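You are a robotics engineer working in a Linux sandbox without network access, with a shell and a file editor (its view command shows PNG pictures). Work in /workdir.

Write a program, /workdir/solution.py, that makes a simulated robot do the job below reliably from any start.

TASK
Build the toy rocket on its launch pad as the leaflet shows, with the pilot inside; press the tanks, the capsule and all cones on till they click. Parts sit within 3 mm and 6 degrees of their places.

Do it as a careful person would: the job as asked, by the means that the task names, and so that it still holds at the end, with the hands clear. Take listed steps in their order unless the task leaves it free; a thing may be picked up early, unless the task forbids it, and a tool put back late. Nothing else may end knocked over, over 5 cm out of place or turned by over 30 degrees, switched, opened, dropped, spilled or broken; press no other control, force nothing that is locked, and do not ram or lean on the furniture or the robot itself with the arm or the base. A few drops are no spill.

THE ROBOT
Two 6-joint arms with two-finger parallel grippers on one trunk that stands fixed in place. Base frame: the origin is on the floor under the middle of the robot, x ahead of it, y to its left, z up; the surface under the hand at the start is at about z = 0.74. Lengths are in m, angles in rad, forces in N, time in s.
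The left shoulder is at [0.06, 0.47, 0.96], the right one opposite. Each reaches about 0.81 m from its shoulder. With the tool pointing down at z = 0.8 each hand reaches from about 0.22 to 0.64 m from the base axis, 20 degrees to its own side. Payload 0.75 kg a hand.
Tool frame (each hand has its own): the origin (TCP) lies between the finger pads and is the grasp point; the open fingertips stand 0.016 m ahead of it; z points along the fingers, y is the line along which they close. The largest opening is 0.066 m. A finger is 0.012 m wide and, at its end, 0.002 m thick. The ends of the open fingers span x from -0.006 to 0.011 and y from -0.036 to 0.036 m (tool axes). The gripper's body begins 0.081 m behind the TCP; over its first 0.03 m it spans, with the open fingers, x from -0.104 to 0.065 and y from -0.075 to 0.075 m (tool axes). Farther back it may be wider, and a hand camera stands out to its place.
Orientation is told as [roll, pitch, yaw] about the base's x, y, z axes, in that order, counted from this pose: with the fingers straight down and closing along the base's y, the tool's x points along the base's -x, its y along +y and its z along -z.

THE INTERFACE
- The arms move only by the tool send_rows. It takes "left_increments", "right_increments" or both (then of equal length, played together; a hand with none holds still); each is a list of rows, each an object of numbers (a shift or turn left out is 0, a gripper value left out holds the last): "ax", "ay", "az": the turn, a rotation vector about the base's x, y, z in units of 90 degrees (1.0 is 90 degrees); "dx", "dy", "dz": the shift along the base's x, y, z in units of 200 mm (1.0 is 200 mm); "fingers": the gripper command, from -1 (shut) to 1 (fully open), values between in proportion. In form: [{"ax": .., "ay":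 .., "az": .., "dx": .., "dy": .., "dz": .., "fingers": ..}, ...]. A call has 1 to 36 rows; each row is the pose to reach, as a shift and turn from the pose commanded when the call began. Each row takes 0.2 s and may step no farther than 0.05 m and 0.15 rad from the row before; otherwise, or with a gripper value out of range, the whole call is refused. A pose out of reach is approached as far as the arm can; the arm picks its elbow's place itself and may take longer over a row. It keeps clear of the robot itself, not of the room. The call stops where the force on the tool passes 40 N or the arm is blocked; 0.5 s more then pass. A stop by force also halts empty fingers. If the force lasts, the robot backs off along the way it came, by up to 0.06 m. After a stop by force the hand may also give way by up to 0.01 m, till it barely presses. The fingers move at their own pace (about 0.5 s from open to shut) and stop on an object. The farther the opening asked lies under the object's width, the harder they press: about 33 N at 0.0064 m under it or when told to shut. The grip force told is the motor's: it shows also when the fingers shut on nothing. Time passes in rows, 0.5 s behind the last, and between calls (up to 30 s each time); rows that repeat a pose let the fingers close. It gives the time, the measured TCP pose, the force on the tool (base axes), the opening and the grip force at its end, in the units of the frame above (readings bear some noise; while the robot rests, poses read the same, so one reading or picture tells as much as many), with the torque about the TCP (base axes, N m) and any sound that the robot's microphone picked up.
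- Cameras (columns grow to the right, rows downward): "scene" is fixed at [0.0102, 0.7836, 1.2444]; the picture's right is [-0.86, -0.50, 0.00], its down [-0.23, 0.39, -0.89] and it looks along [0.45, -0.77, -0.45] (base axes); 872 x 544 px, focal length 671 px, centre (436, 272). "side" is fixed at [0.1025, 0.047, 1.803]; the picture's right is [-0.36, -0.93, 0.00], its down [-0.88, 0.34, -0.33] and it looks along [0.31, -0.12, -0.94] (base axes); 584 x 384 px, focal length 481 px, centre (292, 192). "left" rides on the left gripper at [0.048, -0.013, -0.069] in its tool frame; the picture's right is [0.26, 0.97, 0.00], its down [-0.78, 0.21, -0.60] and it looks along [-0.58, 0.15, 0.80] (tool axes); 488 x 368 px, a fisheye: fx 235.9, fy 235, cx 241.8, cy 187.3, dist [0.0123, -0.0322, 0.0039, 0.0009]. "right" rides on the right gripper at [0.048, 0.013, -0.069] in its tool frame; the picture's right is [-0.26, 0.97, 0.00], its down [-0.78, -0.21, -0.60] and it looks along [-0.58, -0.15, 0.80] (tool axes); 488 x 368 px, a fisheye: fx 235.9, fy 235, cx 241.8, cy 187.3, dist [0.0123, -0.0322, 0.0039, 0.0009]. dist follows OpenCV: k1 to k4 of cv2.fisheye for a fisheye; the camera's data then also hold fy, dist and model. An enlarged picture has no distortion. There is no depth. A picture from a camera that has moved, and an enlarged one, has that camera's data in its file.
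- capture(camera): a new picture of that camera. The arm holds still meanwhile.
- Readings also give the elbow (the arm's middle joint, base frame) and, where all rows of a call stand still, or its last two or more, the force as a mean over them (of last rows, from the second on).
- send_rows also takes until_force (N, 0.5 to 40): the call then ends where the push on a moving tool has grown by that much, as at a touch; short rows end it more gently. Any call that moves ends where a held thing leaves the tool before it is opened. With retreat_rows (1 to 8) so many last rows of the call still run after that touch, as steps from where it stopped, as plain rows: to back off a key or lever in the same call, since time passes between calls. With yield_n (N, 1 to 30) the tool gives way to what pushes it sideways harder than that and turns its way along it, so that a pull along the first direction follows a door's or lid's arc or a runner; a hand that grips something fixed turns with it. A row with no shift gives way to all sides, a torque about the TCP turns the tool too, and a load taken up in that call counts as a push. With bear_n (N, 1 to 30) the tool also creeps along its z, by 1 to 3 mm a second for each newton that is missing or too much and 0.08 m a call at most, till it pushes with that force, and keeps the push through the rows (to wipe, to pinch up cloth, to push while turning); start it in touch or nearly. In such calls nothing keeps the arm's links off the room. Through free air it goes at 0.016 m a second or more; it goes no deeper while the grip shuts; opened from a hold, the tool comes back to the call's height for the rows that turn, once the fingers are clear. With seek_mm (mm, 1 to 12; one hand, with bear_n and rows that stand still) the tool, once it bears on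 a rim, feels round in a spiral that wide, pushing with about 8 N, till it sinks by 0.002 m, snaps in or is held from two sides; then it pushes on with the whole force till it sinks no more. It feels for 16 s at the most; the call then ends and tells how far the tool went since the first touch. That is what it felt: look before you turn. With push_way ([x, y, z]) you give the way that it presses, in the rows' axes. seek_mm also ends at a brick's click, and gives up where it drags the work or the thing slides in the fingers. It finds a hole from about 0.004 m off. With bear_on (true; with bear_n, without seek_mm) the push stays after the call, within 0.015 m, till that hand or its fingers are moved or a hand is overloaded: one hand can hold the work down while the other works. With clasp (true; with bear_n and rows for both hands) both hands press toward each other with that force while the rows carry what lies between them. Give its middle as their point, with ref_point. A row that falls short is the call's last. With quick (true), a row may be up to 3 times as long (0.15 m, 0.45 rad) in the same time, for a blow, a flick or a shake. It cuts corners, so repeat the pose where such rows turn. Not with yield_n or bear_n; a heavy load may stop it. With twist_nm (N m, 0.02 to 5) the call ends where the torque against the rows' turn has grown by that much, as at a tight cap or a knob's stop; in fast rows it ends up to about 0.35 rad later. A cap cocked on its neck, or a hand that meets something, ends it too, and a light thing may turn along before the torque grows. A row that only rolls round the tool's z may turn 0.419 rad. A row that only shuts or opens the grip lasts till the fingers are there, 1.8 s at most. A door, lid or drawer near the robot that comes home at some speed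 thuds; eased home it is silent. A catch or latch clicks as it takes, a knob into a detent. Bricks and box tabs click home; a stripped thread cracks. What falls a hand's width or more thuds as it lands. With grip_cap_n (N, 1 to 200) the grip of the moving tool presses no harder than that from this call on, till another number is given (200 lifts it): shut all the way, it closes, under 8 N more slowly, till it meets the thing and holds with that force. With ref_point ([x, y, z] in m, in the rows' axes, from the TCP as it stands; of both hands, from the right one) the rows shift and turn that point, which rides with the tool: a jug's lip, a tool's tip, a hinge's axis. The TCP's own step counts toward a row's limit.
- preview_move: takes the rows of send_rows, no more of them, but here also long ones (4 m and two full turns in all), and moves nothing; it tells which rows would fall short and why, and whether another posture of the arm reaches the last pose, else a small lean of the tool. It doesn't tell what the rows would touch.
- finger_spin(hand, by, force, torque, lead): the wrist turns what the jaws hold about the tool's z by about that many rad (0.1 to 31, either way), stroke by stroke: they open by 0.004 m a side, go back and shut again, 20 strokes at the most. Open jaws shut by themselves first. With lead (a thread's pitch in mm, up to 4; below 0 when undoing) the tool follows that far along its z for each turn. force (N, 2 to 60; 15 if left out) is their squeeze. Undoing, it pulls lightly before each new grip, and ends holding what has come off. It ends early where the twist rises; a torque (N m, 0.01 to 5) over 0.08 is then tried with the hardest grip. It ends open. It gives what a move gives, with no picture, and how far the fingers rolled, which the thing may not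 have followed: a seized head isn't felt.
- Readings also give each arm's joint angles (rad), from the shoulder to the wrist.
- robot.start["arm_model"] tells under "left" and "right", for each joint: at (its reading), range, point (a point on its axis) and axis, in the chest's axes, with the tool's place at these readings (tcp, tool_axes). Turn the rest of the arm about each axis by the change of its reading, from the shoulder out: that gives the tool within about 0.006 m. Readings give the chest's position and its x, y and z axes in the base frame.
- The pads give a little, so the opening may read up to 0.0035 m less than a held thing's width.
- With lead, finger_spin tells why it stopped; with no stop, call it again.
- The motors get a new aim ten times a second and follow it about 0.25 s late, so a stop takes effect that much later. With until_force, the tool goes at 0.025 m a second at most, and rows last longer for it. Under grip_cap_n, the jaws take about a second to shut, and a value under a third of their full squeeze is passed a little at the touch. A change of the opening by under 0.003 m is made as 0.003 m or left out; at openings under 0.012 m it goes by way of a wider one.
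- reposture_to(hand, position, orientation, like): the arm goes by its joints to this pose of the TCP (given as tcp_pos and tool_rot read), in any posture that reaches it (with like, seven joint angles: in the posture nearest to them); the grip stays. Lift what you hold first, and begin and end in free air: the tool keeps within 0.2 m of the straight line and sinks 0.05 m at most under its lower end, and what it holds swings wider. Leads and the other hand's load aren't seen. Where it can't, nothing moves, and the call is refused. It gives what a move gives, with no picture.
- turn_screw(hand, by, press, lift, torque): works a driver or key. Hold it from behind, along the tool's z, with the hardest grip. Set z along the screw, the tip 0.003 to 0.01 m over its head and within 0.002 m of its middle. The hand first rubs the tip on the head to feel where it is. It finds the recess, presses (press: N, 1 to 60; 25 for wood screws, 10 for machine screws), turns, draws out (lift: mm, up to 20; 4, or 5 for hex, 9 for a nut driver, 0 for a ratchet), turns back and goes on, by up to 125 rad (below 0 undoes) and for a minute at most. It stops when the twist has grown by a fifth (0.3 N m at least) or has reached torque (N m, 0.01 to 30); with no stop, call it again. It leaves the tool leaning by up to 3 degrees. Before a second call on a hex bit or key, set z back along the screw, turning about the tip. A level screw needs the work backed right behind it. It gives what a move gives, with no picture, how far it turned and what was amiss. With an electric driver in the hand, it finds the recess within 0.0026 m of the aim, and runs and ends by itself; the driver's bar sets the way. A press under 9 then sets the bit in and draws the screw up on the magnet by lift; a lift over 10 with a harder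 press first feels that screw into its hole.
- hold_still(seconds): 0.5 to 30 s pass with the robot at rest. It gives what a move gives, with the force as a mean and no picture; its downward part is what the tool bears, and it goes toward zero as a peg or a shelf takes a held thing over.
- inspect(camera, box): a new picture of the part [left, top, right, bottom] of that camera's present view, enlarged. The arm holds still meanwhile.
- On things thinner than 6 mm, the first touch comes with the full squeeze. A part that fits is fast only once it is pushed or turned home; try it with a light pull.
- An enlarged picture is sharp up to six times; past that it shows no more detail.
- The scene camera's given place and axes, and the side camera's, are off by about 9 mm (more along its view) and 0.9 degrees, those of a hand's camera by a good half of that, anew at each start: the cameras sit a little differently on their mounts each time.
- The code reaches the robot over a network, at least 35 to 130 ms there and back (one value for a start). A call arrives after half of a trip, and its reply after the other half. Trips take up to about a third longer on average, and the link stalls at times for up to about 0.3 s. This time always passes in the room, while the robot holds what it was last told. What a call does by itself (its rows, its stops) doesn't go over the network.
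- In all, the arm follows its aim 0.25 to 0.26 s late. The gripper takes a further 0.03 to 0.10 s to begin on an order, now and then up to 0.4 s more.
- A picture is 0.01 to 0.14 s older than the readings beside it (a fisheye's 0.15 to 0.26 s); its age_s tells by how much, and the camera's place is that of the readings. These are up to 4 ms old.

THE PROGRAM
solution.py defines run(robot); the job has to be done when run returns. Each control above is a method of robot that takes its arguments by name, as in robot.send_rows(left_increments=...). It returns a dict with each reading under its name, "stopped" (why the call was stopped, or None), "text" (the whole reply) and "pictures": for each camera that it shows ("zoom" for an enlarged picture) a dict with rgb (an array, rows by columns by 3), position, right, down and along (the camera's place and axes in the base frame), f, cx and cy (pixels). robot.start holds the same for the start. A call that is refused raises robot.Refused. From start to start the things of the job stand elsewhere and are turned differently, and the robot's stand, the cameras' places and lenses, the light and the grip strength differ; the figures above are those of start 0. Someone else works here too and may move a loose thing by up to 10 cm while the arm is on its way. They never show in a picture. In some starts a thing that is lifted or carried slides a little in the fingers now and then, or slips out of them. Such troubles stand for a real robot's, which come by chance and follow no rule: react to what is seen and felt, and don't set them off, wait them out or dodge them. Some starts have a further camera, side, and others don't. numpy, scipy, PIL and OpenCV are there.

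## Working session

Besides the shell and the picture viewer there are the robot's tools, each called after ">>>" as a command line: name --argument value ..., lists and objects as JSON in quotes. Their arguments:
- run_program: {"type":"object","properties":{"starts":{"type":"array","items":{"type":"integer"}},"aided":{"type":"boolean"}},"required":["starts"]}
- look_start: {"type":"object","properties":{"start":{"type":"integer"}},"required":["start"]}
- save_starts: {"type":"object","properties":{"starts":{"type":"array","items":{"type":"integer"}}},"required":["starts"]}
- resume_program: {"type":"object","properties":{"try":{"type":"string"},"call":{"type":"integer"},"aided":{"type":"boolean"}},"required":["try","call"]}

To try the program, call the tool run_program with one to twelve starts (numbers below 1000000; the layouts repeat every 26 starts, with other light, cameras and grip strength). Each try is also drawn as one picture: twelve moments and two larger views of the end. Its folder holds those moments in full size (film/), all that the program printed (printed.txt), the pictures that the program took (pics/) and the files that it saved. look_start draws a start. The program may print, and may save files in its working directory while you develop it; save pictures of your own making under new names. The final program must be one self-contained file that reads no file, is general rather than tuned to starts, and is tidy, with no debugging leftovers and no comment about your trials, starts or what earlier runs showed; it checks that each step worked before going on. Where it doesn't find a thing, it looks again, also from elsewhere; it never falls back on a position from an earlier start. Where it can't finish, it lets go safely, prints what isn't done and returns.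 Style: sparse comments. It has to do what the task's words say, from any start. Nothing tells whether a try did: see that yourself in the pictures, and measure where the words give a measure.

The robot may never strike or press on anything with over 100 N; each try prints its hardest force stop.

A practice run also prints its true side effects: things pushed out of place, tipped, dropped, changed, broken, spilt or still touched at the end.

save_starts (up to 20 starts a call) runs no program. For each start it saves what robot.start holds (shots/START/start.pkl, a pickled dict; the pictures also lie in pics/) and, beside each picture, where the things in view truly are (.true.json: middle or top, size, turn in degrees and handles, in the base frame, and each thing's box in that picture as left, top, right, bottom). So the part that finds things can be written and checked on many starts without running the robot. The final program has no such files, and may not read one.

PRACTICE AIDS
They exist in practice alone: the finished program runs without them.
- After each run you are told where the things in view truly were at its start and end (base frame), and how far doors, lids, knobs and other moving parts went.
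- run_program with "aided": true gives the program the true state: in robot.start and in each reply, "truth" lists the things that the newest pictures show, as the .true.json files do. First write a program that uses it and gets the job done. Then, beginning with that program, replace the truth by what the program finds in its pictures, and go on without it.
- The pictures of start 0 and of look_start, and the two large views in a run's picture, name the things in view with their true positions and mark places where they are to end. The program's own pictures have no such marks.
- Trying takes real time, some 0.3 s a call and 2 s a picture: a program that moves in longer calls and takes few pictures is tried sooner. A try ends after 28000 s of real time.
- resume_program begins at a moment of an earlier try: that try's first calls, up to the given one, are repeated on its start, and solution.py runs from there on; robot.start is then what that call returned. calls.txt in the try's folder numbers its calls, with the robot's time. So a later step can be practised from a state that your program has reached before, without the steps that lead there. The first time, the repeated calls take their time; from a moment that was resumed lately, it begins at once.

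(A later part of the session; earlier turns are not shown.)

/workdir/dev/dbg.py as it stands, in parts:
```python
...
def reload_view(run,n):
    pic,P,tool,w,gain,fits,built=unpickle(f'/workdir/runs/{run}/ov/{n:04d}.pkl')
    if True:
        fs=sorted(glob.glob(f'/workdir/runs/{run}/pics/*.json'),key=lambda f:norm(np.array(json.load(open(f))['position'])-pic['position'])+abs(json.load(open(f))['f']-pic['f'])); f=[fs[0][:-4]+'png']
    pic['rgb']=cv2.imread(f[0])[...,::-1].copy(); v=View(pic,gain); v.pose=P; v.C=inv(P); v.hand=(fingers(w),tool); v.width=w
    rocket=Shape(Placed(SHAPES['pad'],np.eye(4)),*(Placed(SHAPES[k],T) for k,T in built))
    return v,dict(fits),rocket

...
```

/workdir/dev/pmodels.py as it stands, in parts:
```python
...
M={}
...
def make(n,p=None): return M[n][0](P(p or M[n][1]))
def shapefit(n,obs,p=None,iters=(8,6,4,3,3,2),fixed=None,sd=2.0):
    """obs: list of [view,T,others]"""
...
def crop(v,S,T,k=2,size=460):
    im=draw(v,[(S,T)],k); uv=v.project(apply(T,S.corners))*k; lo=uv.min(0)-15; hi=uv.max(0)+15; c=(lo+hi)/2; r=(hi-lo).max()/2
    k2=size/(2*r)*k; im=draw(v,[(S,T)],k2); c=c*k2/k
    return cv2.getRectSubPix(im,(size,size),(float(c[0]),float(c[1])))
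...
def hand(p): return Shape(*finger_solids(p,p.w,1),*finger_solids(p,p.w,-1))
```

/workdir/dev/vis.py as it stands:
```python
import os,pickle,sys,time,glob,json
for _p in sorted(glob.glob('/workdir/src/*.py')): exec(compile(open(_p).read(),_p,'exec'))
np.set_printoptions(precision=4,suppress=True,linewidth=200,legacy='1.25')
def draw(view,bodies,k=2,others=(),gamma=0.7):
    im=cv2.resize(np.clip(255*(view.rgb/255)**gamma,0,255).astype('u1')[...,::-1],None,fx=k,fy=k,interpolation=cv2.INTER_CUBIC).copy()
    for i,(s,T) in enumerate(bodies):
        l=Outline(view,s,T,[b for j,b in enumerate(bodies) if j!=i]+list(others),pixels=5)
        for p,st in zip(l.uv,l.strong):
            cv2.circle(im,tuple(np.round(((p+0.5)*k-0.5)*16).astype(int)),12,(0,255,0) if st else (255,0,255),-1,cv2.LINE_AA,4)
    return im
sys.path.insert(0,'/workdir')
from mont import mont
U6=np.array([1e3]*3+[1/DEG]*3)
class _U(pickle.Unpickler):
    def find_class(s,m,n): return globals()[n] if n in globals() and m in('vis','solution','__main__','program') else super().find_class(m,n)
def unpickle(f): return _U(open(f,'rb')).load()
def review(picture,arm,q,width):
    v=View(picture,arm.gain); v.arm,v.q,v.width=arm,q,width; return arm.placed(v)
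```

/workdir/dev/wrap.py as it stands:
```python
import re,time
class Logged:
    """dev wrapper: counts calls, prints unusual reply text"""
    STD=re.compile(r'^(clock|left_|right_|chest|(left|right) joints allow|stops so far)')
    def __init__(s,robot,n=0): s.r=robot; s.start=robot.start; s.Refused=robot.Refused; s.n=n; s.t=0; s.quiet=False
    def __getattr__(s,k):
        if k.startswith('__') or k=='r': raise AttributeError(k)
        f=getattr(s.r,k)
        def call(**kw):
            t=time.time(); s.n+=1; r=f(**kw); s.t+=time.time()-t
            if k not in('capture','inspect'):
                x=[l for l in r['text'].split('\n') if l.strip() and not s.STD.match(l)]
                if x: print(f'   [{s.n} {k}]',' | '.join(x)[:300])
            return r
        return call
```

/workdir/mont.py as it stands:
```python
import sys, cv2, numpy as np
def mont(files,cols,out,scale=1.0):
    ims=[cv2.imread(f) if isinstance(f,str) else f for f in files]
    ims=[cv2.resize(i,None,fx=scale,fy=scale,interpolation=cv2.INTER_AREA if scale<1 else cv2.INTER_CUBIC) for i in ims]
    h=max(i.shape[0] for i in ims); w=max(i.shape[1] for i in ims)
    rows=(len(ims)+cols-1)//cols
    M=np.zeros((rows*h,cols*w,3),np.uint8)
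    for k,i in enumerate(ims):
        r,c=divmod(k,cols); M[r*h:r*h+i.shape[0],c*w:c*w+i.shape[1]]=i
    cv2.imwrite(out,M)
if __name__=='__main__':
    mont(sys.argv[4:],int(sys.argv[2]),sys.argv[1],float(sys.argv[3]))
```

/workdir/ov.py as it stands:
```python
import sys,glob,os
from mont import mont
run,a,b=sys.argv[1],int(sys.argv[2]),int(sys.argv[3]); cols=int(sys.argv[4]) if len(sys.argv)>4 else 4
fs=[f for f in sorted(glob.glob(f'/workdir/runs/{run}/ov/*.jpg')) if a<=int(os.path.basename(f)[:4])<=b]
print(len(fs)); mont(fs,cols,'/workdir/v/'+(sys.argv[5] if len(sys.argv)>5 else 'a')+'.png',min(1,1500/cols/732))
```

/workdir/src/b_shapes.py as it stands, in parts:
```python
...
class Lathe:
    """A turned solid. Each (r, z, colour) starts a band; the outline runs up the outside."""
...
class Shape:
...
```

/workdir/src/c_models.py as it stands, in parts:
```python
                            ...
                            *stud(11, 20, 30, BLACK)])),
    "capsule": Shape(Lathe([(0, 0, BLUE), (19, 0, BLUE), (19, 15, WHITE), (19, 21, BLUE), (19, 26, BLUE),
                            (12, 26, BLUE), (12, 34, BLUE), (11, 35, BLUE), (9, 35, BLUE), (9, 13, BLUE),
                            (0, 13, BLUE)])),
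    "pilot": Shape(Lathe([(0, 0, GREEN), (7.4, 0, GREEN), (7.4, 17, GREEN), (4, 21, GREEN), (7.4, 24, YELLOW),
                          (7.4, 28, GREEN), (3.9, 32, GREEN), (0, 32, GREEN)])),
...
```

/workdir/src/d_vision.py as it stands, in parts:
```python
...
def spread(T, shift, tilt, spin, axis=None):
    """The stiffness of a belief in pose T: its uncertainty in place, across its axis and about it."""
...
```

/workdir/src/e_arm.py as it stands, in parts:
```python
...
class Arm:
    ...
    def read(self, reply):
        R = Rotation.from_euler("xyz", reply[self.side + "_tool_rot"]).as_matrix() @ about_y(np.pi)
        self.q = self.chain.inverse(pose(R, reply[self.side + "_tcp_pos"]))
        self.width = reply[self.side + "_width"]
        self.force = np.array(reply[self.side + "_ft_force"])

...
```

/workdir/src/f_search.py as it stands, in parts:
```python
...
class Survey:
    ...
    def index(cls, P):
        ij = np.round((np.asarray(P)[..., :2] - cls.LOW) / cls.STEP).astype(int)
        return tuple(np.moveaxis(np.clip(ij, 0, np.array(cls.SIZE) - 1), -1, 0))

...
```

```bash
cd /workdir/dev; sed -n 1,27p pmodels.py; sed -n 55,100p pmodels.py
```

```text
from vis import *
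def hexa(R,z0,z1): return [(R*np.cos(a),R*np.sin(a),z) for a in np.pi/6+np.arange(6)*np.pi/3 for z in (z0,z1)]
def sq(h,z): return [(x*h,y*h,z) for x in (-1,1) for y in (-1,1)]
def stud(r,z0,z1,c,col,cz=None): return [(r,z0,col),(r,z1-(cz or c),col),(r-c,z1,col),(0,z1,col)]
def arc(r,a0,a1,n,c=(0,0)): return [(c[0]+r*np.cos(a),c[1]+r*np.sin(a)) for a in np.linspace(a0,a1,n)]
M={}
def model(fixed=(),**p):
    def d(f): M[f.__name__]=(f,p,fixed); return f
    return d
class P(dict): __getattr__=dict.__getitem__
@model(fixed=('R','top'),R=80,z0=5,z1=15,r=11.5,zc=35,cc=1,h=8,zt=51,ht=6.5,top=57,pr=4.6,pz=29,pc=1.3,px=42)
def pad(p): return Shape(Hull(hexa(p.R,p.z0,p.z1),YELLOW),Lathe(stud(p.r,p.z1,p.zc,p.cc,GREY)),Hull(sq(p.h,p.zc)+sq(p.h,p.zt)+sq(p.ht,p.top),GREY),
      *[Lathe(stud(p.pr,p.z1,p.pz,p.pc,GREY),(s*p.px,0)) for s in (-1,1)])
@model(fixed=('top','zb'),R=25.7,h=44,top=54,r=10,c=1.5,n=2.6,w=5.2,r1=20.5,r0=16,zb=4)
def tail(p):
    loop=[]; a=np.arcsin(p.n/p.R)
    for k in range(4):
        t=np.pi/4+k*np.pi/2; R=rot([0,0,t])[:2,:2]
        loop+=[R@q for q in [(p.r1,-p.n),(p.r1,-p.w),(p.r0,-p.w),(p.r0,p.w),(p.r1,p.w),(p.r1,p.n)]+arc(p.R,a,np.pi/2-a,9)]
    return Shape(Plate([loop],0,p.h,WHITE),Lathe(stud(p.r,p.h,p.top,p.c,WHITE)))
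@model(fixed=('R',),R=26,h=40,top=56,r=10,c=1.5)
def fuel(p): return Shape(Lathe([(0,0,ORANGE),(p.R,0,ORANGE),(p.R,p.h,ORANGE)]+stud(p.r,p.h,p.top,p.c,ORANGE)))
@model(fixed=('R',),R=26,h=32,top=42,r=10,c=1.5,b0=12,b1=20)
def oxy(p): return Shape(Lathe([(0,0,WHITE),(p.R,0,WHITE),(p.R,p.b0,BLUE),(p.R,p.b1,WHITE),(p.R,p.h,WHITE)]+stud(p.r,p.h,p.top,p.c,WHITE)))
@model(fixed=('R',),R=26,h0=9,R1=18,h=20,top=30,r=10,c=1.5)
def adapter(p): return Shape(Lathe([(0,0,BLACK),(p.R,0,BLACK),(p.R,p.h0,BLACK),(p.R1,p.h,BLACK)]+stud(p.r,p.h,p.top,p.c,BLACK)))
@model(fixed=('R',),R=19,b0=12,b1=19,h=28,top=36,r=11,c=0.8,ri=8.3)
        S=make(n,p); Sd=[make(n,{**p,k:p[k]+1e-4}) for k in keys]; rows=[]
        for v,T,oth in obs:
            l=Outline(v,S,T,oth,4.0); eye=-T[:3,3]@T[:3,:3]; _,J=l.offsets(T); P0=S.edges(eye,l.step)[0]
            cols=[]
            for s in Sd:
                Pn=s.edges(eye,l.step)[0]
                d=(Pn-P0)[l.index]/1e-4 if len(Pn)==len(P0) else 0*l.points
                d[np.linalg.norm(d,axis=1)>0.03]=0
                cols.append(((d@T[:3,:3].T)*J[:,:3]).sum(1))
            rows.append((l,np.array(cols).T,J,*l.candidates(reach)))
        x=np.zeros(K+6*N)
        for sigma in np.geomspace(reach*0.5,0.8,6):
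            H=np.diag(np.r_[[1/sd**2]*K,np.tile([1/0.01**2]*3+[1/0.1**2]*3,N)]); g=-H@x; g[:K]+=np.array([start[k]-p[k] for k in keys])/sd**2
            for i,(l,A,J,off,lk) in enumerate(rows):
                B=np.zeros((len(A),len(x))); B[:,:K]=A; B[:,K+6*i:K+6*i+6]=J
                e,t=blend(off,lk,B@x,sigma); w=t/sigma**2; H+=B.T@(B*w[:,None]); g+=B.T@(w*e)
            x+=np.linalg.solve(H,g)
        for i,k in enumerate(keys): p[k]+=x[i]
        for i,o in enumerate(obs): o[1]=nudged(o[1],x[K+6*i:K+6*i+6])
    s=np.sqrt(np.diag(np.linalg.inv(H)))
    print(n,', '.join(f"{k}={p[k]:.2f}"+(f"({s[keys.index(k)]:.2f})" if k in keys else '') for k in p))
    return p
def locate(v,S,T0,reach=8*DEG,yaws=(0,),others=[],depths=(1,)):
    best=None
    for y in yaws:
      for dd in depths:
        T1=T0@upright([0,0,0],y); T1[:3,3]*=dd
        for R in best_shifts(v,S,T1,others,reach,2):
            T=pose(R)@T1; f=Fit(S,T,[(v,np.eye(4),others)],T,spread(T,0.015,0.08,0.1),(20,12,8,4,3))
            if best is None or f.score>best.score: best=f
    return best
def crop(v,S,T,k=2,size=460):
    im=draw(v,[(S,T)],k); uv=v.project(apply(T,S.corners))*k; lo=uv.min(0)-15; hi=uv.max(0)+15; c=(lo+hi)/2; r=(hi-lo).max()/2
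    k2=size/(2*r)*k; im=draw(v,[(S,T)],k2); c=c*k2/k
    return cv2.getRectSubPix(im,(size,size),(float(c[0]),float(c[1])))
def finger_solids(p,w,sg):
    yi=lambda z:w/2+p.y0+p.s*(16-z)
    yo=lambda z:w/2+min(p.t0+p.k*(16-z),p.T)
    ex=lambda pts:[(x,sg*f(z),z) for x,z in pts for f in (yi,yo)]
    xr=lambda z:p.xa+(p.xr-p.xa)*(16-z)/70; xf=lambda z:p.xb+(p.xf-p.xb)*(16-z)/50
    zk=16-(p.T-p.t0)/p.k
    blade=[(p.xa,16),(p.xb,16),(xf(zk),zk),(xf(-56),-56),(xr(-56),-56),(xr(zk),zk)]
    kn=[(xf(p.zn)-0.2,p.zn)]+[(p.xc+p.rc*np.cos(a),p.zc+p.rc*np.sin(a)) for a in np.radians([55,30,5,-20,-45,-70])]+[(10,-58)]
    return [Hull(ex(blade),FINGER),Hull(ex(kn),FINGER),Hull(ex([(p.x0,-56.5),(p.x1,-56.5),(p.x1,-81),(p.x0,-81)]),FINGER)]
@model(fixed=('xa',),y0=0,s=0.04,t0=2,k=0.4,T=24,xa=-3,xb=6,xr=-17,xf=22,zn=-33,xc=26,zc=-50,rc=10,x0=-12,x1=28)
def hand(p): return Shape(*finger_solids(p,p.w,1),*finger_solids(p,p.w,-1))
```

```bash
cd /workdir/dev; sed -n 48,55p pmodels.py; cat > t_cap.py <<'E'
from pmodels import *
from dbg import reload_view
obs=[]
for n in (535,537,539,550,552):
    v,f,_=reload_view('024_start9',n); obs.append([v,v.C@f['capsule'],[(v.hand[0],v.C@v.hand[1])]])
M['capsule'][1].update(b0=15,b1=21,h=26.5,top=35,r=11,ri=8.5,c=1)
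p=shapefit('capsule',obs); S=make('capsule',p)
for v,T,o in obs: print(Fit(S,T,[(v,np.eye(4),o)],T,spread(T,.002,.02,.02),(4,3)).score)
mont([crop(v,S,T) for v,T,_ in obs[1:4]],3,'/workdir/v/a.png')
E
python t_cap.py
```

```text
    ex=lambda pts:[(x,s*p.t,z) for x,z in pts for s in (-1,1)]
    return Shape(Hull([(x,s*p.w,z) for x in (0,p.d) for s in (-1,1) for z in (p.zr,p.top)],RED),Hull(ex(side[:6]),RED),Hull(ex([(p.d-0.5,p.top),(p.xk+0.01,p.top-0.01),(p.xk+0.01,p.zr+0.01),(p.d-0.5,p.zr)]),RED))
def make(n,p=None): return M[n][0](P(p or M[n][1]))
def shapefit(n,obs,p=None,iters=(8,6,4,3,3,2),fixed=None,sd=2.0):
    """obs: list of [view,T,others]"""
    f,p0,fx=M[n]; p=dict(p or p0); keys=[k for k in p if k not in (fixed or fx)]; K=len(keys); N=len(obs); start=dict(p)
    for reach in iters:
        S=make(n,p); Sd=[make(n,{**p,k:p[k]+1e-4}) for k in keys]; rows=[]
capsule R=19.00, b0=14.68(0.02), b1=20.70(0.03), h=25.84(0.03), top=33.86(0.03), r=10.96(0.01), c=0.65(0.01), ri=8.92(0.01)
0.6507836891720885
0.6805137355381868
0.6634430343927034
0.6898037112024741
0.6720628080414848
```

View /workdir/v/a.png

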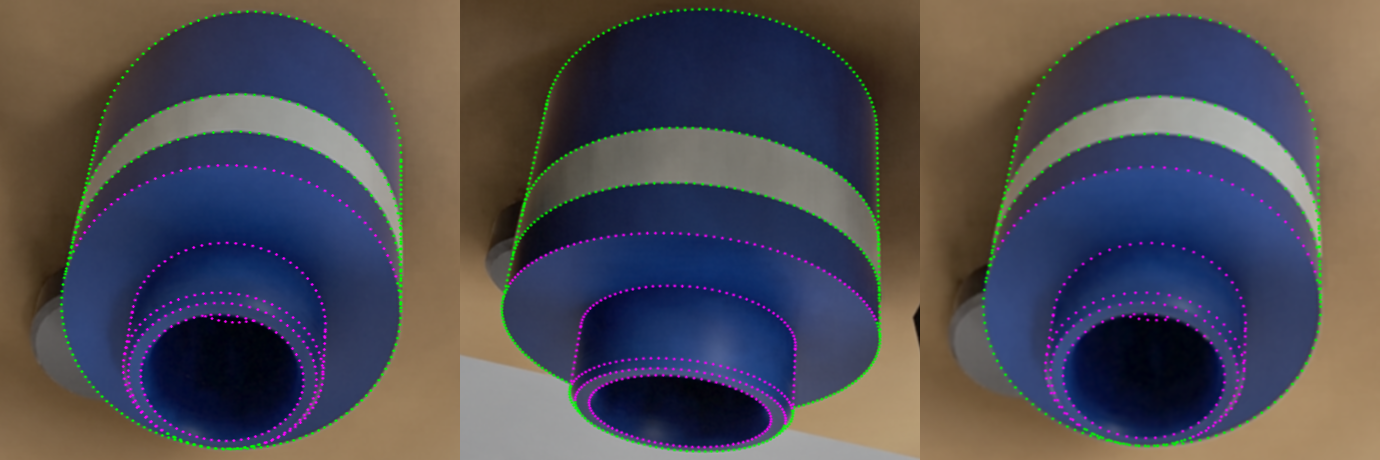

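```bash
cd /workdir; python - <<'E'
p='src/c_models.py'; s=open(p).read()
a=s.index('    "capsule": Shape'); b=s.index('    "pilot": Shape')
s=s[:a]+'''    "capsule": Shape(Lathe([(0, 0, BLUE), (19, 0, BLUE), (19, 14.8, WHITE), (19, 20.8, BLUE), (19, 26, BLUE),
                            (11, 26, BLUE), (11, 33.3, BLUE), (10.3, 34, BLUE), (9, 34, BLUE), (9, 13, BLUE),
                            (0, 13, BLUE)])),
'''+s[b:]
open(p,'w').write(s)
E
cut -c1-150 runs/024_start9/log.txt | head -150
```

```text
[ 0.5495 -0.031   0.7393] 77.14823751810992 [0.3 0.2 0.3 1.  0.1 0.  0.3 1. ]
[('bell', [611, 415]), ('nose', [608, 232]), ('oxygen', [369, 306]), ('adapter', [518, 257]), ('pilot', [617, 312]), ('tail', [437, 239]), ('fuel', [4
== explored call 37 cpu 32 wall 135 mem 383
[ 0.3843 -0.019   0.7395] 141.7178713195797
== pad call 60 cpu 34 wall 186 mem 383
     line 0 [ 0.7  1.3 56.   0.  -0.3 -0. ]
     line 1 [ 0.3 -0.4 47.2 -0.2  0.  -0.1]
     line 2 [ 0.5  0.8 46.   0.3  0.1  0.1]
     line 3 [-0.4  0.3 45.6  0.1 -0.1 -0. ]
     enter [-1.  -0.1 35.3 -0.  -0.3 -0.1] [ 2.3 -1.   2.7]
     down [-0.1 -0.6 17.6  1.9 -0.2 -0.3] [-1.5  4.3 10.4]
     check [ 0.3  0.  -0.2  0.   0.1 -0. ] 0.72 0.67
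== bell call 86 cpu 36 wall 232 mem 383
     line 0 [-0.6  1.3 36.9 -0.1  0.3  0.3]
     line 1 [ 0.6  0.2 26.   0.2  0.1  0.2]
     line 2 [ 1.   0.  26.3  0.3 -0.1 -0.3]
     line 3 [-1.3  0.4 24.8 -0.1  0.1  0.1]
     line 4 [-1.3  1.7 23.   0.6  0.2 -0. ]
     line 5 [ 0.9 -1.1 29.3 -0.5 -0.3 -0.2]
     line 6 [ 1.1 -0.9 25.6 -0.1  0.   0.4]
     line 7 [-0.2  0.6 26.2  0.1 -0.   0. ]
     enter [-0.3  0.3 14.7  0.  -0.1 -0. ] [ 1.8 -0.8  2.6]
     down [-0.2 -0.6 -0.  -0.1 -0.3 -0.1] [ 0.9 -0.4  5.5]
     check [-0.  -0.3  0.1  0.1 -0.1 -0. ] 0.76 0.72
== tail call 119 cpu 42 wall 290 mem 383
     line 0 [ 2.7 -2.2 56.7 -0.9 -0.2  0.8]
     line 1 [-0.6 -0.6 45.1 -0.1  0.3 -0.1]
     line 2 [-1.5  0.7 44.5 -0.   0.1  0.2]
     line 3 [ 0.3  1.1 43.6  0.1 -0.  -0. ]
     line 4 [ 0.5  0.4 46.   0.1 -0.1  0. ]
     enter [ 0.   0.9 32.1 -0.7  0.3  0.4] [0.8 1.6 1.9]
     down [ 0.6  1.9 17.4 -0.4  0.2  0.5] [0.2 0.5 8.4]
     check [-0.5  0.3  2.4 -0.2 -0.4 -1.4] 0.69 0.59
== fin call 149 cpu 45 wall 339 mem 383
     line 0 [-1.  -1.  52.5 -0.1 -1.3  0.1]
     line 1 [-0.3  1.  44.9  0.1  0.2  0. ]
     line 2 [ 0.6 -0.4 46.2 -0.1 -0.3  0. ]
     line 3 [-0.   0.9 45.1 -0.   0.1 -0.2]
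     line 4 [-0.2  0.5 45.5  0.1 -0.1  0. ]
     enter [ 0.2 -0.4 33.   0.1 -0.1  0.1] [-0.1  0.7  2.2]
     down [ 0.9  0.8 20.7  0.4 -0.2 -0.3] [-1.8  0.6 14.2]
     check [ 0.4 -0.5  2.4 -0.   0.4  1.9] 0.60 0.48
== fin call 179 cpu 49 wall 390 mem 383
     line 0 [-1.8 -1.4 55.9 -0.8 -0.2  0.6]
     line 1 [ 0.5  0.9 44.2 -0.   0.1 -0.1]
     line 2 [-0.9  0.6 44.5  0.1  0.2  0.2]
     line 3 [-0.6 -0.6 45.1  0.2  0.2 -0. ]
     line 4 [ 0.4 -1.  44.9 -0.1 -0.1 -0. ]
     line 5 [-0.3  1.3 47.4 -0.2 -0.1 -0.2]
     line 6 [-1.3 -0.3 43.6  0.   0.2  0.1]
     line 7 [ 1.9  0.7 45.2  0.2 -0.1 -0.1]
Trouble: the fin does not line up.
     line 0 [-1.3 -0.3 55.8 -0.  -0.1 -0. ]
     line 1 [-0.8 -0.3 46.1 -0.1  0.2  0.1]
     line 2 [ 0.4 -0.5 44.  -0.1  0.2  0.1]
     line 3 [-0.7 -0.5 43.9 -0.  -0.2  0.1]
     line 4 [-0.5  0.6 45.1 -0.  -0.  -0.2]
     enter [-0.5  0.3 33.5 -0.2 -0.1 -0.2] [-1.1  0.2  2.1]
     down [ 1.1  1.6 20.6  0.7 -0.8 -0.1] [-1.5 -1.9  9.4]
     check [-0.6  0.4  1.1 -0.1 -0.2 -0.6] 0.66 0.59
== fin call 239 cpu 59 wall 513 mem 383
Trouble: the fin is not where it was.
     line 0 [-0.3 -1.4 53.7  0.1 -2.6  0.8]
     line 1 [ 0.2  0.  44.9 -0.3  0.2 -0.2]
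     enter [-0.2 -0.7 33.7 -0.3  0.4 -0.1] [1.5 2.1 2.6]
     down [ 0.5  0.6 19.4  0.5 -1.   0.1] [-2.1 -1.  10.4]
     check [ 0.3 -0.2  0.8  0.3  0.2  2.6] 0.56 0.51
== fin call 283 cpu 71 wall 602 mem 383
     line 0 [-1.2  3.8 27.   0.5 -0.7 -0. ]
     line 1 [-1.4  0.2 13.4  0.  -0.1 -0.2]
     line 2 [ 1.8  0.2 16.6  0.1  0.4  0.4]
     line 3 [-0.9 -0.5 15.  -0.3 -0.3 -0.2]
     line 4 [-0.8 -0.8 14.2  0.2  0.  -0.3]
     line 5 [-0.8  0.4 14.5 -0.1 -0.   0. ]
     line 6 [ 0.7  0.6 14.5  0.1  0.1  0.2]
     enter [ 0.5 -0.8  7.3  0.5  0.4  0.3] [ 2.4 -2.5  7. ]
     line 0 [ 1.9 -3.6 25.1  0.7  0.4 -0.9]
     line 1 [ 1.4 -0.7 16.   0.2  0.1  0.3]
     line 2 [ 0.4 -0.5 17.2 -0.1 -0.1 -0.4]
     line 3 [-0.4  0.3 15.2 -0.2 -0.  -0. ]
     enter [-0.3  0.3  3.8  0.6 -0.   0.1] [0.5 0.8 1.7]
     down [ 0.3 -0.7  1.3  0.2 -0.2  0.1] [-0.5  1.5  5.6]
     push 8 [ 0.   2.8 12.3]
     push 14 [ 3.3 -3.4 18.1]
   [322 send_rows] heard: snap
     push 20 [ 1.  -1.4 21. ]
     check [ 0.  -0.2  0.4 -0.1  0.1  0. ] 0.55 0.79
== fuel call 328 cpu 78 wall 691 mem 383
     line 0 [ 4.3 -2.  29.2  3.6  2.   0.5]
     line 1 [ 0.3 -1.1 16.6 -0.2 -0.2 -0.3]
     line 2 [-0.9  0.6 18.2 -0.1 -0.   0. ]
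     line 3 [-0.4  0.2 19.1 -0.1 -0.   0. ]
     enter [ 0.4  0.2  7.5 -0.1 -0.1 -0. ] [0.9 1.7 3.3]
     down [ 0.3 -0.4  0.6 -0.   0.  -0. ] [2.7 3.6 6.5]
     check [ 0.1  0.1  0.4  0.5  0.2 -0. ] 0.54 0.60
== booster call 355 cpu 83 wall 744 mem 383
     line 0 [ 3.7  8.5 28.4  0.6 -4.8  0.1]
     line 1 [ 1.6 -1.9 17.2 -0.5 -0.3 -0.5]
     line 2 [ 1.1  0.4 19.4  0.2 -0.2  0.1]
     line 3 [-1.6  0.5 19.8  0.1  0.3 -0. ]
     line 4 [-0.1  0.6 19.1  0.  -0.3 -0.2]
     enter [-0.1  0.1  7.6 -0.2 -0.4 -0.2] [0.8 1.3 2.7]
     down [-0.1  0.   0.9 -0.4 -0.4 -0.1] [0.5 4.7 6.3]
     check [ 0.   0.2  0.2 -0.2 -0.2  0. ] 0.55 0.61
== booster call 381 cpu 89 wall 795 mem 383
     line 0 [ 2.  -0.2 31.8  0.3  0.3  0.3]
     line 1 [ 1.1 -0.5 21.8 -0.3 -0.2  0.3]
     line 2 [-1.   0.3 19.3 -0.1  0.1 -0.1]
     line 3 [-0.2  1.1 21.6  0.3  0.  -0.2]
     line 4 [-0.4 -0.3 20.5 -0.2 -0.2  0.2]
     enter [ 0.4  0.2 10.1 -0.4 -0.   0.2] [0.9 1.8 3.1]
     down [0.  0.7 2.2 0.2 0.1 0.3] [1.3 2.1 6. ]
     check [ 0.   0.1  0.   0.2 -0.1  0.2] 0.54 0.70
== yoke call 407 cpu 96 wall 848 mem 383
     line 0 [ 1.2  0.7 25.1  0.2 -0.  -0.1]
     line 1 [ 0.2 -0.1 13.2 -0.2  0.2 -0.2]
     enter [-0.3 -0.4  2.6 -0.6  0.4  0.2] [ 0.1 -0.4  2.3]
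     down [ 0.3 -0.1  0.6 -0.3  0.1 -0.4] [-0.4  1.3  4.7]
     push 8 [ 1.6  1.8 12.6]
   [425 send_rows] heard: snap
     push 14 [ 1.1  2.4 18.2]
     check [ 0.6  0.6 -0.5 -0.3  0.3 -0. ] 0.56 0.75
== cone call 431 cpu 101 wall 903 mem 383
     line 0 [ 1.3  1.4 21.  -0.5  0.4 -0.4]
     line 1 [ 0.3  0.7 13.2 -0.4 -0.2  0.1]
     line 2 [-0.  -0.1 14.4  0.2  0.1  0. ]
     enter [ 0.3 -0.2  3.5 -0.1  0.1  0.1] [0.1 1.5 3. ]
     down [0.4 0.1 0.8 0.1 0.1 0.3] [1.2 2.6 5.3]
     push 8 [-3.7 -1.7 11.3]
   [452 send_rows] heard: snap
     push 14 [-2.9 -2.2 18.8]
     check [ 0.2  0.6 -0.3 -0.4  0.3 -0. ] 0.60 0.78
== cone call 458 cpu 106 wall 966 mem 383
     line 0 [ 0.5  3.7 22.5 -0.3 -0.4  0.3]
     line 1 [-1.4 -0.3 14.5  0.1  0.1  0.2]
     line 2 [-1.  -1.7 14.9 -0.1  0.3  0.1]
     line 3 [-0.   0.5 14.8 -0.   0.  -0.1]
     enter [ 0.   0.3  4.7 -0.   0.  -0. ] [ 1.  -1.   2.8]
     down [ 0.3 -0.3  1.7 -0.3 -0.1 -0. ] [ 1.6 -1.8  5.6]
     push 8 [-2.7  4.5 10. ]
     push 14 [ 3.9 -4.5 18.8]
   [484 send_rows] heard: snap
     push 20 [ 2.  -1.1 22.6]
     check [-0.1  0.2  0.4 -0.1 -0.   0. ] 0.63 0.79
== oxygen call 490 cpu 113 wall 1037 mem 383
     line 0 [ 0.7  1.3 25.9  0.4  0.1  0.1]
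     line 1 [ 0.9 -0.3 14.5 -0.1 -0.1  0.1]
     line 2 [-0.4 -0.3 14.9  0.1  0.1  0.2]
     line 3 [-1.6 -0.2 16.4 -0.1 -0.  -0.7]
     line 4 [ 0.7  0.9 13.8  0.3  0.1  0.1]
```

```bash
cd /workdir; for s in 0 5 11 24; do echo "--- $s"; grep -v "line \|^  File\|^    [a-z~]" runs/024_start$s/log.txt | cut -c1-130 | tail -32; done
```

```text
--- 0
[ 0.4644 -0.0705  0.7394] 98.43363979525148 [0.2 0.9 0.3 0.5 0.4]
[('nose', [550, 212]), ('bell', [397, 403]), ('tail', [599, 375]), ('adapter', [468, 258]), ('capsule', [466, 170]), ('fuel', [383
== explored call 34 cpu 29 wall 126 mem 373
[ 0.388  -0.0243  0.7404] 143.02241459973888
== pad call 44 cpu 30 wall 156 mem 373
Trouble: the bell is not where it was.
     enter [-0.4 -0.4 34.8  0.4  0.1 -0.3] [ 0.8 -1.1  2.8]
     down [-0.  -0.2 -0.3  0.1  0.2  0.1] [0.4 0.  5.9]
     check [ 0.1 -0.5 -0.4  0.2  0.   0. ] 0.70 0.68
== bell call 95 cpu 43 wall 251 mem 373
Trouble: the tail is not where it was.
Trouble: the tail is not where it was.
Trouble: the tail is not where it was.
Trouble: the tail is not where it was.
Trouble: the tail is not where it was.
Trouble: the tail is not where it was.
Traceback (most recent call last):
vis.Trouble: the tail is not where it was

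--- 5
[0.616  0.0916 0.7396] 79.7530940813416 [0.4 0.1 0.4 0. ]
[('bell', [627, 505]), ('nose', [607, 289]), ('tail', [465, 369]), ('adapter', [758, 529]), ('fuel', [465, 281]), ('capsule', [551
== explored call 32 cpu 32 wall 129 mem 344
   [38 send_rows] stopped in row 17 (left hand): the held thing left the tool; the commanded pose is now the measured one
Trouble: the left arm stopped in row 17 (left hand): the held thing left the tool; the commanded pose is now the measured one.
     pad found 0.70 [76. 42.  5. -2. -2.  9.]
Trouble: the pad is not where it was.
     pad found 0.70 [33. 29.  2. -0. -0.  4.]
Trouble: the pad is not where it was.
     pad found 0.71 [30. 28. -0. -0. -0.  4.]
Trouble: the pad is not where it was.
     pad found 0.70 [29. 28.  0. -0. -0.  4.]
Trouble: the pad is not where it was.
     pad found 0.71 [28. 28.  0. -0. -0.  4.]
Trouble: the pad is not where it was.
Traceback (most recent call last):
vis.Trouble: the pad is not where it was

--- 11
     down [ 1.3  0.6 35.   0.5  0.2  0.6] [-2.4 -3.6 11.5]
Trouble: the fin is not on the rocket.
     enter [ 1.   1.2 39.2  0.7  0.  -0.2] [-0.5  1.4  7.1]
     enter [ 1.9  1.5 38.7  0.7 -0.4  0.5] [0.2 2.  7.4]
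     enter [ 0.5  1.9 37.1 -0.2 -0.   0.1] [0.5 0.5 5.9]
     enter [ 0.4  2.6 35.  -1.1  0.3  0.9] [-0.8  0.   6.8]
     down [ 1.   3.4 34.6 -0.5  0.6  0.7] [-2.3 -3.3 12. ]
     check [ 0.6  0.2 37.9  2.   2.6 -1.6] 0.65 0.50
Trouble: the fin is not down.
Trouble: the fin is not where it was.
Trouble: the fin and the rocket do not show as they should.
     pad found 0.55 [-3. 13.  3. -1.  2. -0.]
     enter [ 0.  -0.3 37.3 -0.4  0.  -0.1] [-1.6 -1.2  5.9]
     enter [ 1.4  0.1 37.6  0.2 -0.3 -0.2] [-1.4  0.5  5.6]
     enter [-0.6 -0.6 38.4 -0.2  0.9  1.3] [-1.2 -1.6  6.6]
     enter [ 0.4  0.1 37.1  0.1 -0.2 -0.2] [-0.1 -0.2  4.8]
Trouble: the fin does not go in.
     enter [ 1.1  2.  34.1 -0.3  0.   0.3] [-0.1  1.5  4.3]
     down [ 1.2  2.8 33.4  0.1  0.5  0.9] [-1.  -2.5 11.3]
     check [-0.4  0.4  1.1 -0.1 -0.5  0.1] 0.65 0.50
== fin call 280 cpu 63 wall 540 mem 372
Trouble: the fin is not where it was.
     enter [ 0.1  0.7 35.5  0.  -0.4  0. ] [-0.4  2.2  3.8]
     down [ 0.7  1.4 35.4  0.5 -0.6  0.1] [-2.3 -2.1 10.2]
Trouble: the fin is not on the rocket.
Trouble: the fin is not where it was.
Trouble: the fin is not where it was.
Trouble: the fin is not where it was.
Trouble: the fin is not where it was.
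Traceback (most recent call last):
vis.Trouble: the fin is not where it was

--- 24
[ 0.6119 -0.0443  0.7391] 68.77371200866942 [0.5 0.1 1.6 0.8 0.2 0.1]
[('nose', [639, 278]), ('bell', [450, 413]), ('fuel', [463, 193]), ('tail', [468, 281]), ('adapter', [552, 276]), ('oxygen', [557,
== explored call 34 cpu 29 wall 122 mem 372
Trouble: the fingers did not close on the pad.
Trouble: the pad is not where it was.
     pad found 0.72 [ 34. -26.   1.  -0.  -0.  -5.]
[ 0.4447 -0.0386  0.7399] 137.86138464819612
== pad call 115 cpu 35 wall 245 mem 372
     enter [-0.4 -0.7 35.5 -0.1 -0.2 -0.1] [ 1.1 -1.9  2.3]
     down [-0.2 -0.3 -0.1 -0.2 -0.3 -0.2] [ 0.6 -0.9  4.5]
     check [ 0.2 -0.8 -0.4  0.1  0.1  0. ] 0.71 0.69
== bell call 146 cpu 38 wall 294 mem 372
     enter [ 0.1 -0.1 18.3  0.5  0.4  0.2] [ 1.5 -0.8  6.1]
     enter [-0.5  0.4 14.1  0.   0.   0.5] [-1.1  0.3  2.6]
     down [ 0.1 -0.   0.6 -0.2  0.   0.6] [ 1.9 -1.8  1.9]
     check [-0.   0.1  0.2 -0.2  0.1  0.7] 0.76 0.70
== tail call 186 cpu 44 wall 359 mem 372
Trouble: the fin is not where it was.
     enter [ 0.5 -1.2 35.1 -0.4  0.3 -0.4] [0.6 2.3 2.8]
     down [ 1.2  0.6 24.4  0.7  0.1 -0.1] [-0.9 -2.6 14.2]
     check [-0.8  0.6  1.3  0.  -0.1 -2.1] 0.72 0.61
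== fin call 223 cpu 48 wall 414 mem 372
     enter [ 0.1 -0.8 34.4 -0.5 -0.  -0. ] [1.4 0.9 2.2]
     down [ 0.8  0.1 24.7  0.2 -0.8 -0.4] [-3.2 -1.7 10.3]
     check [ 0.5 -0.6  0.5 -0.2  0.3  1. ] 0.68 0.62
== fin call 244 cpu 51 wall 455 mem 372
Traceback (most recent call last):
```

```bash
cd /workdir; python ov.py 024_start9 240 262 3 a; python ov.py 024_start24 187 204 3 b
```

```text
6
8
```

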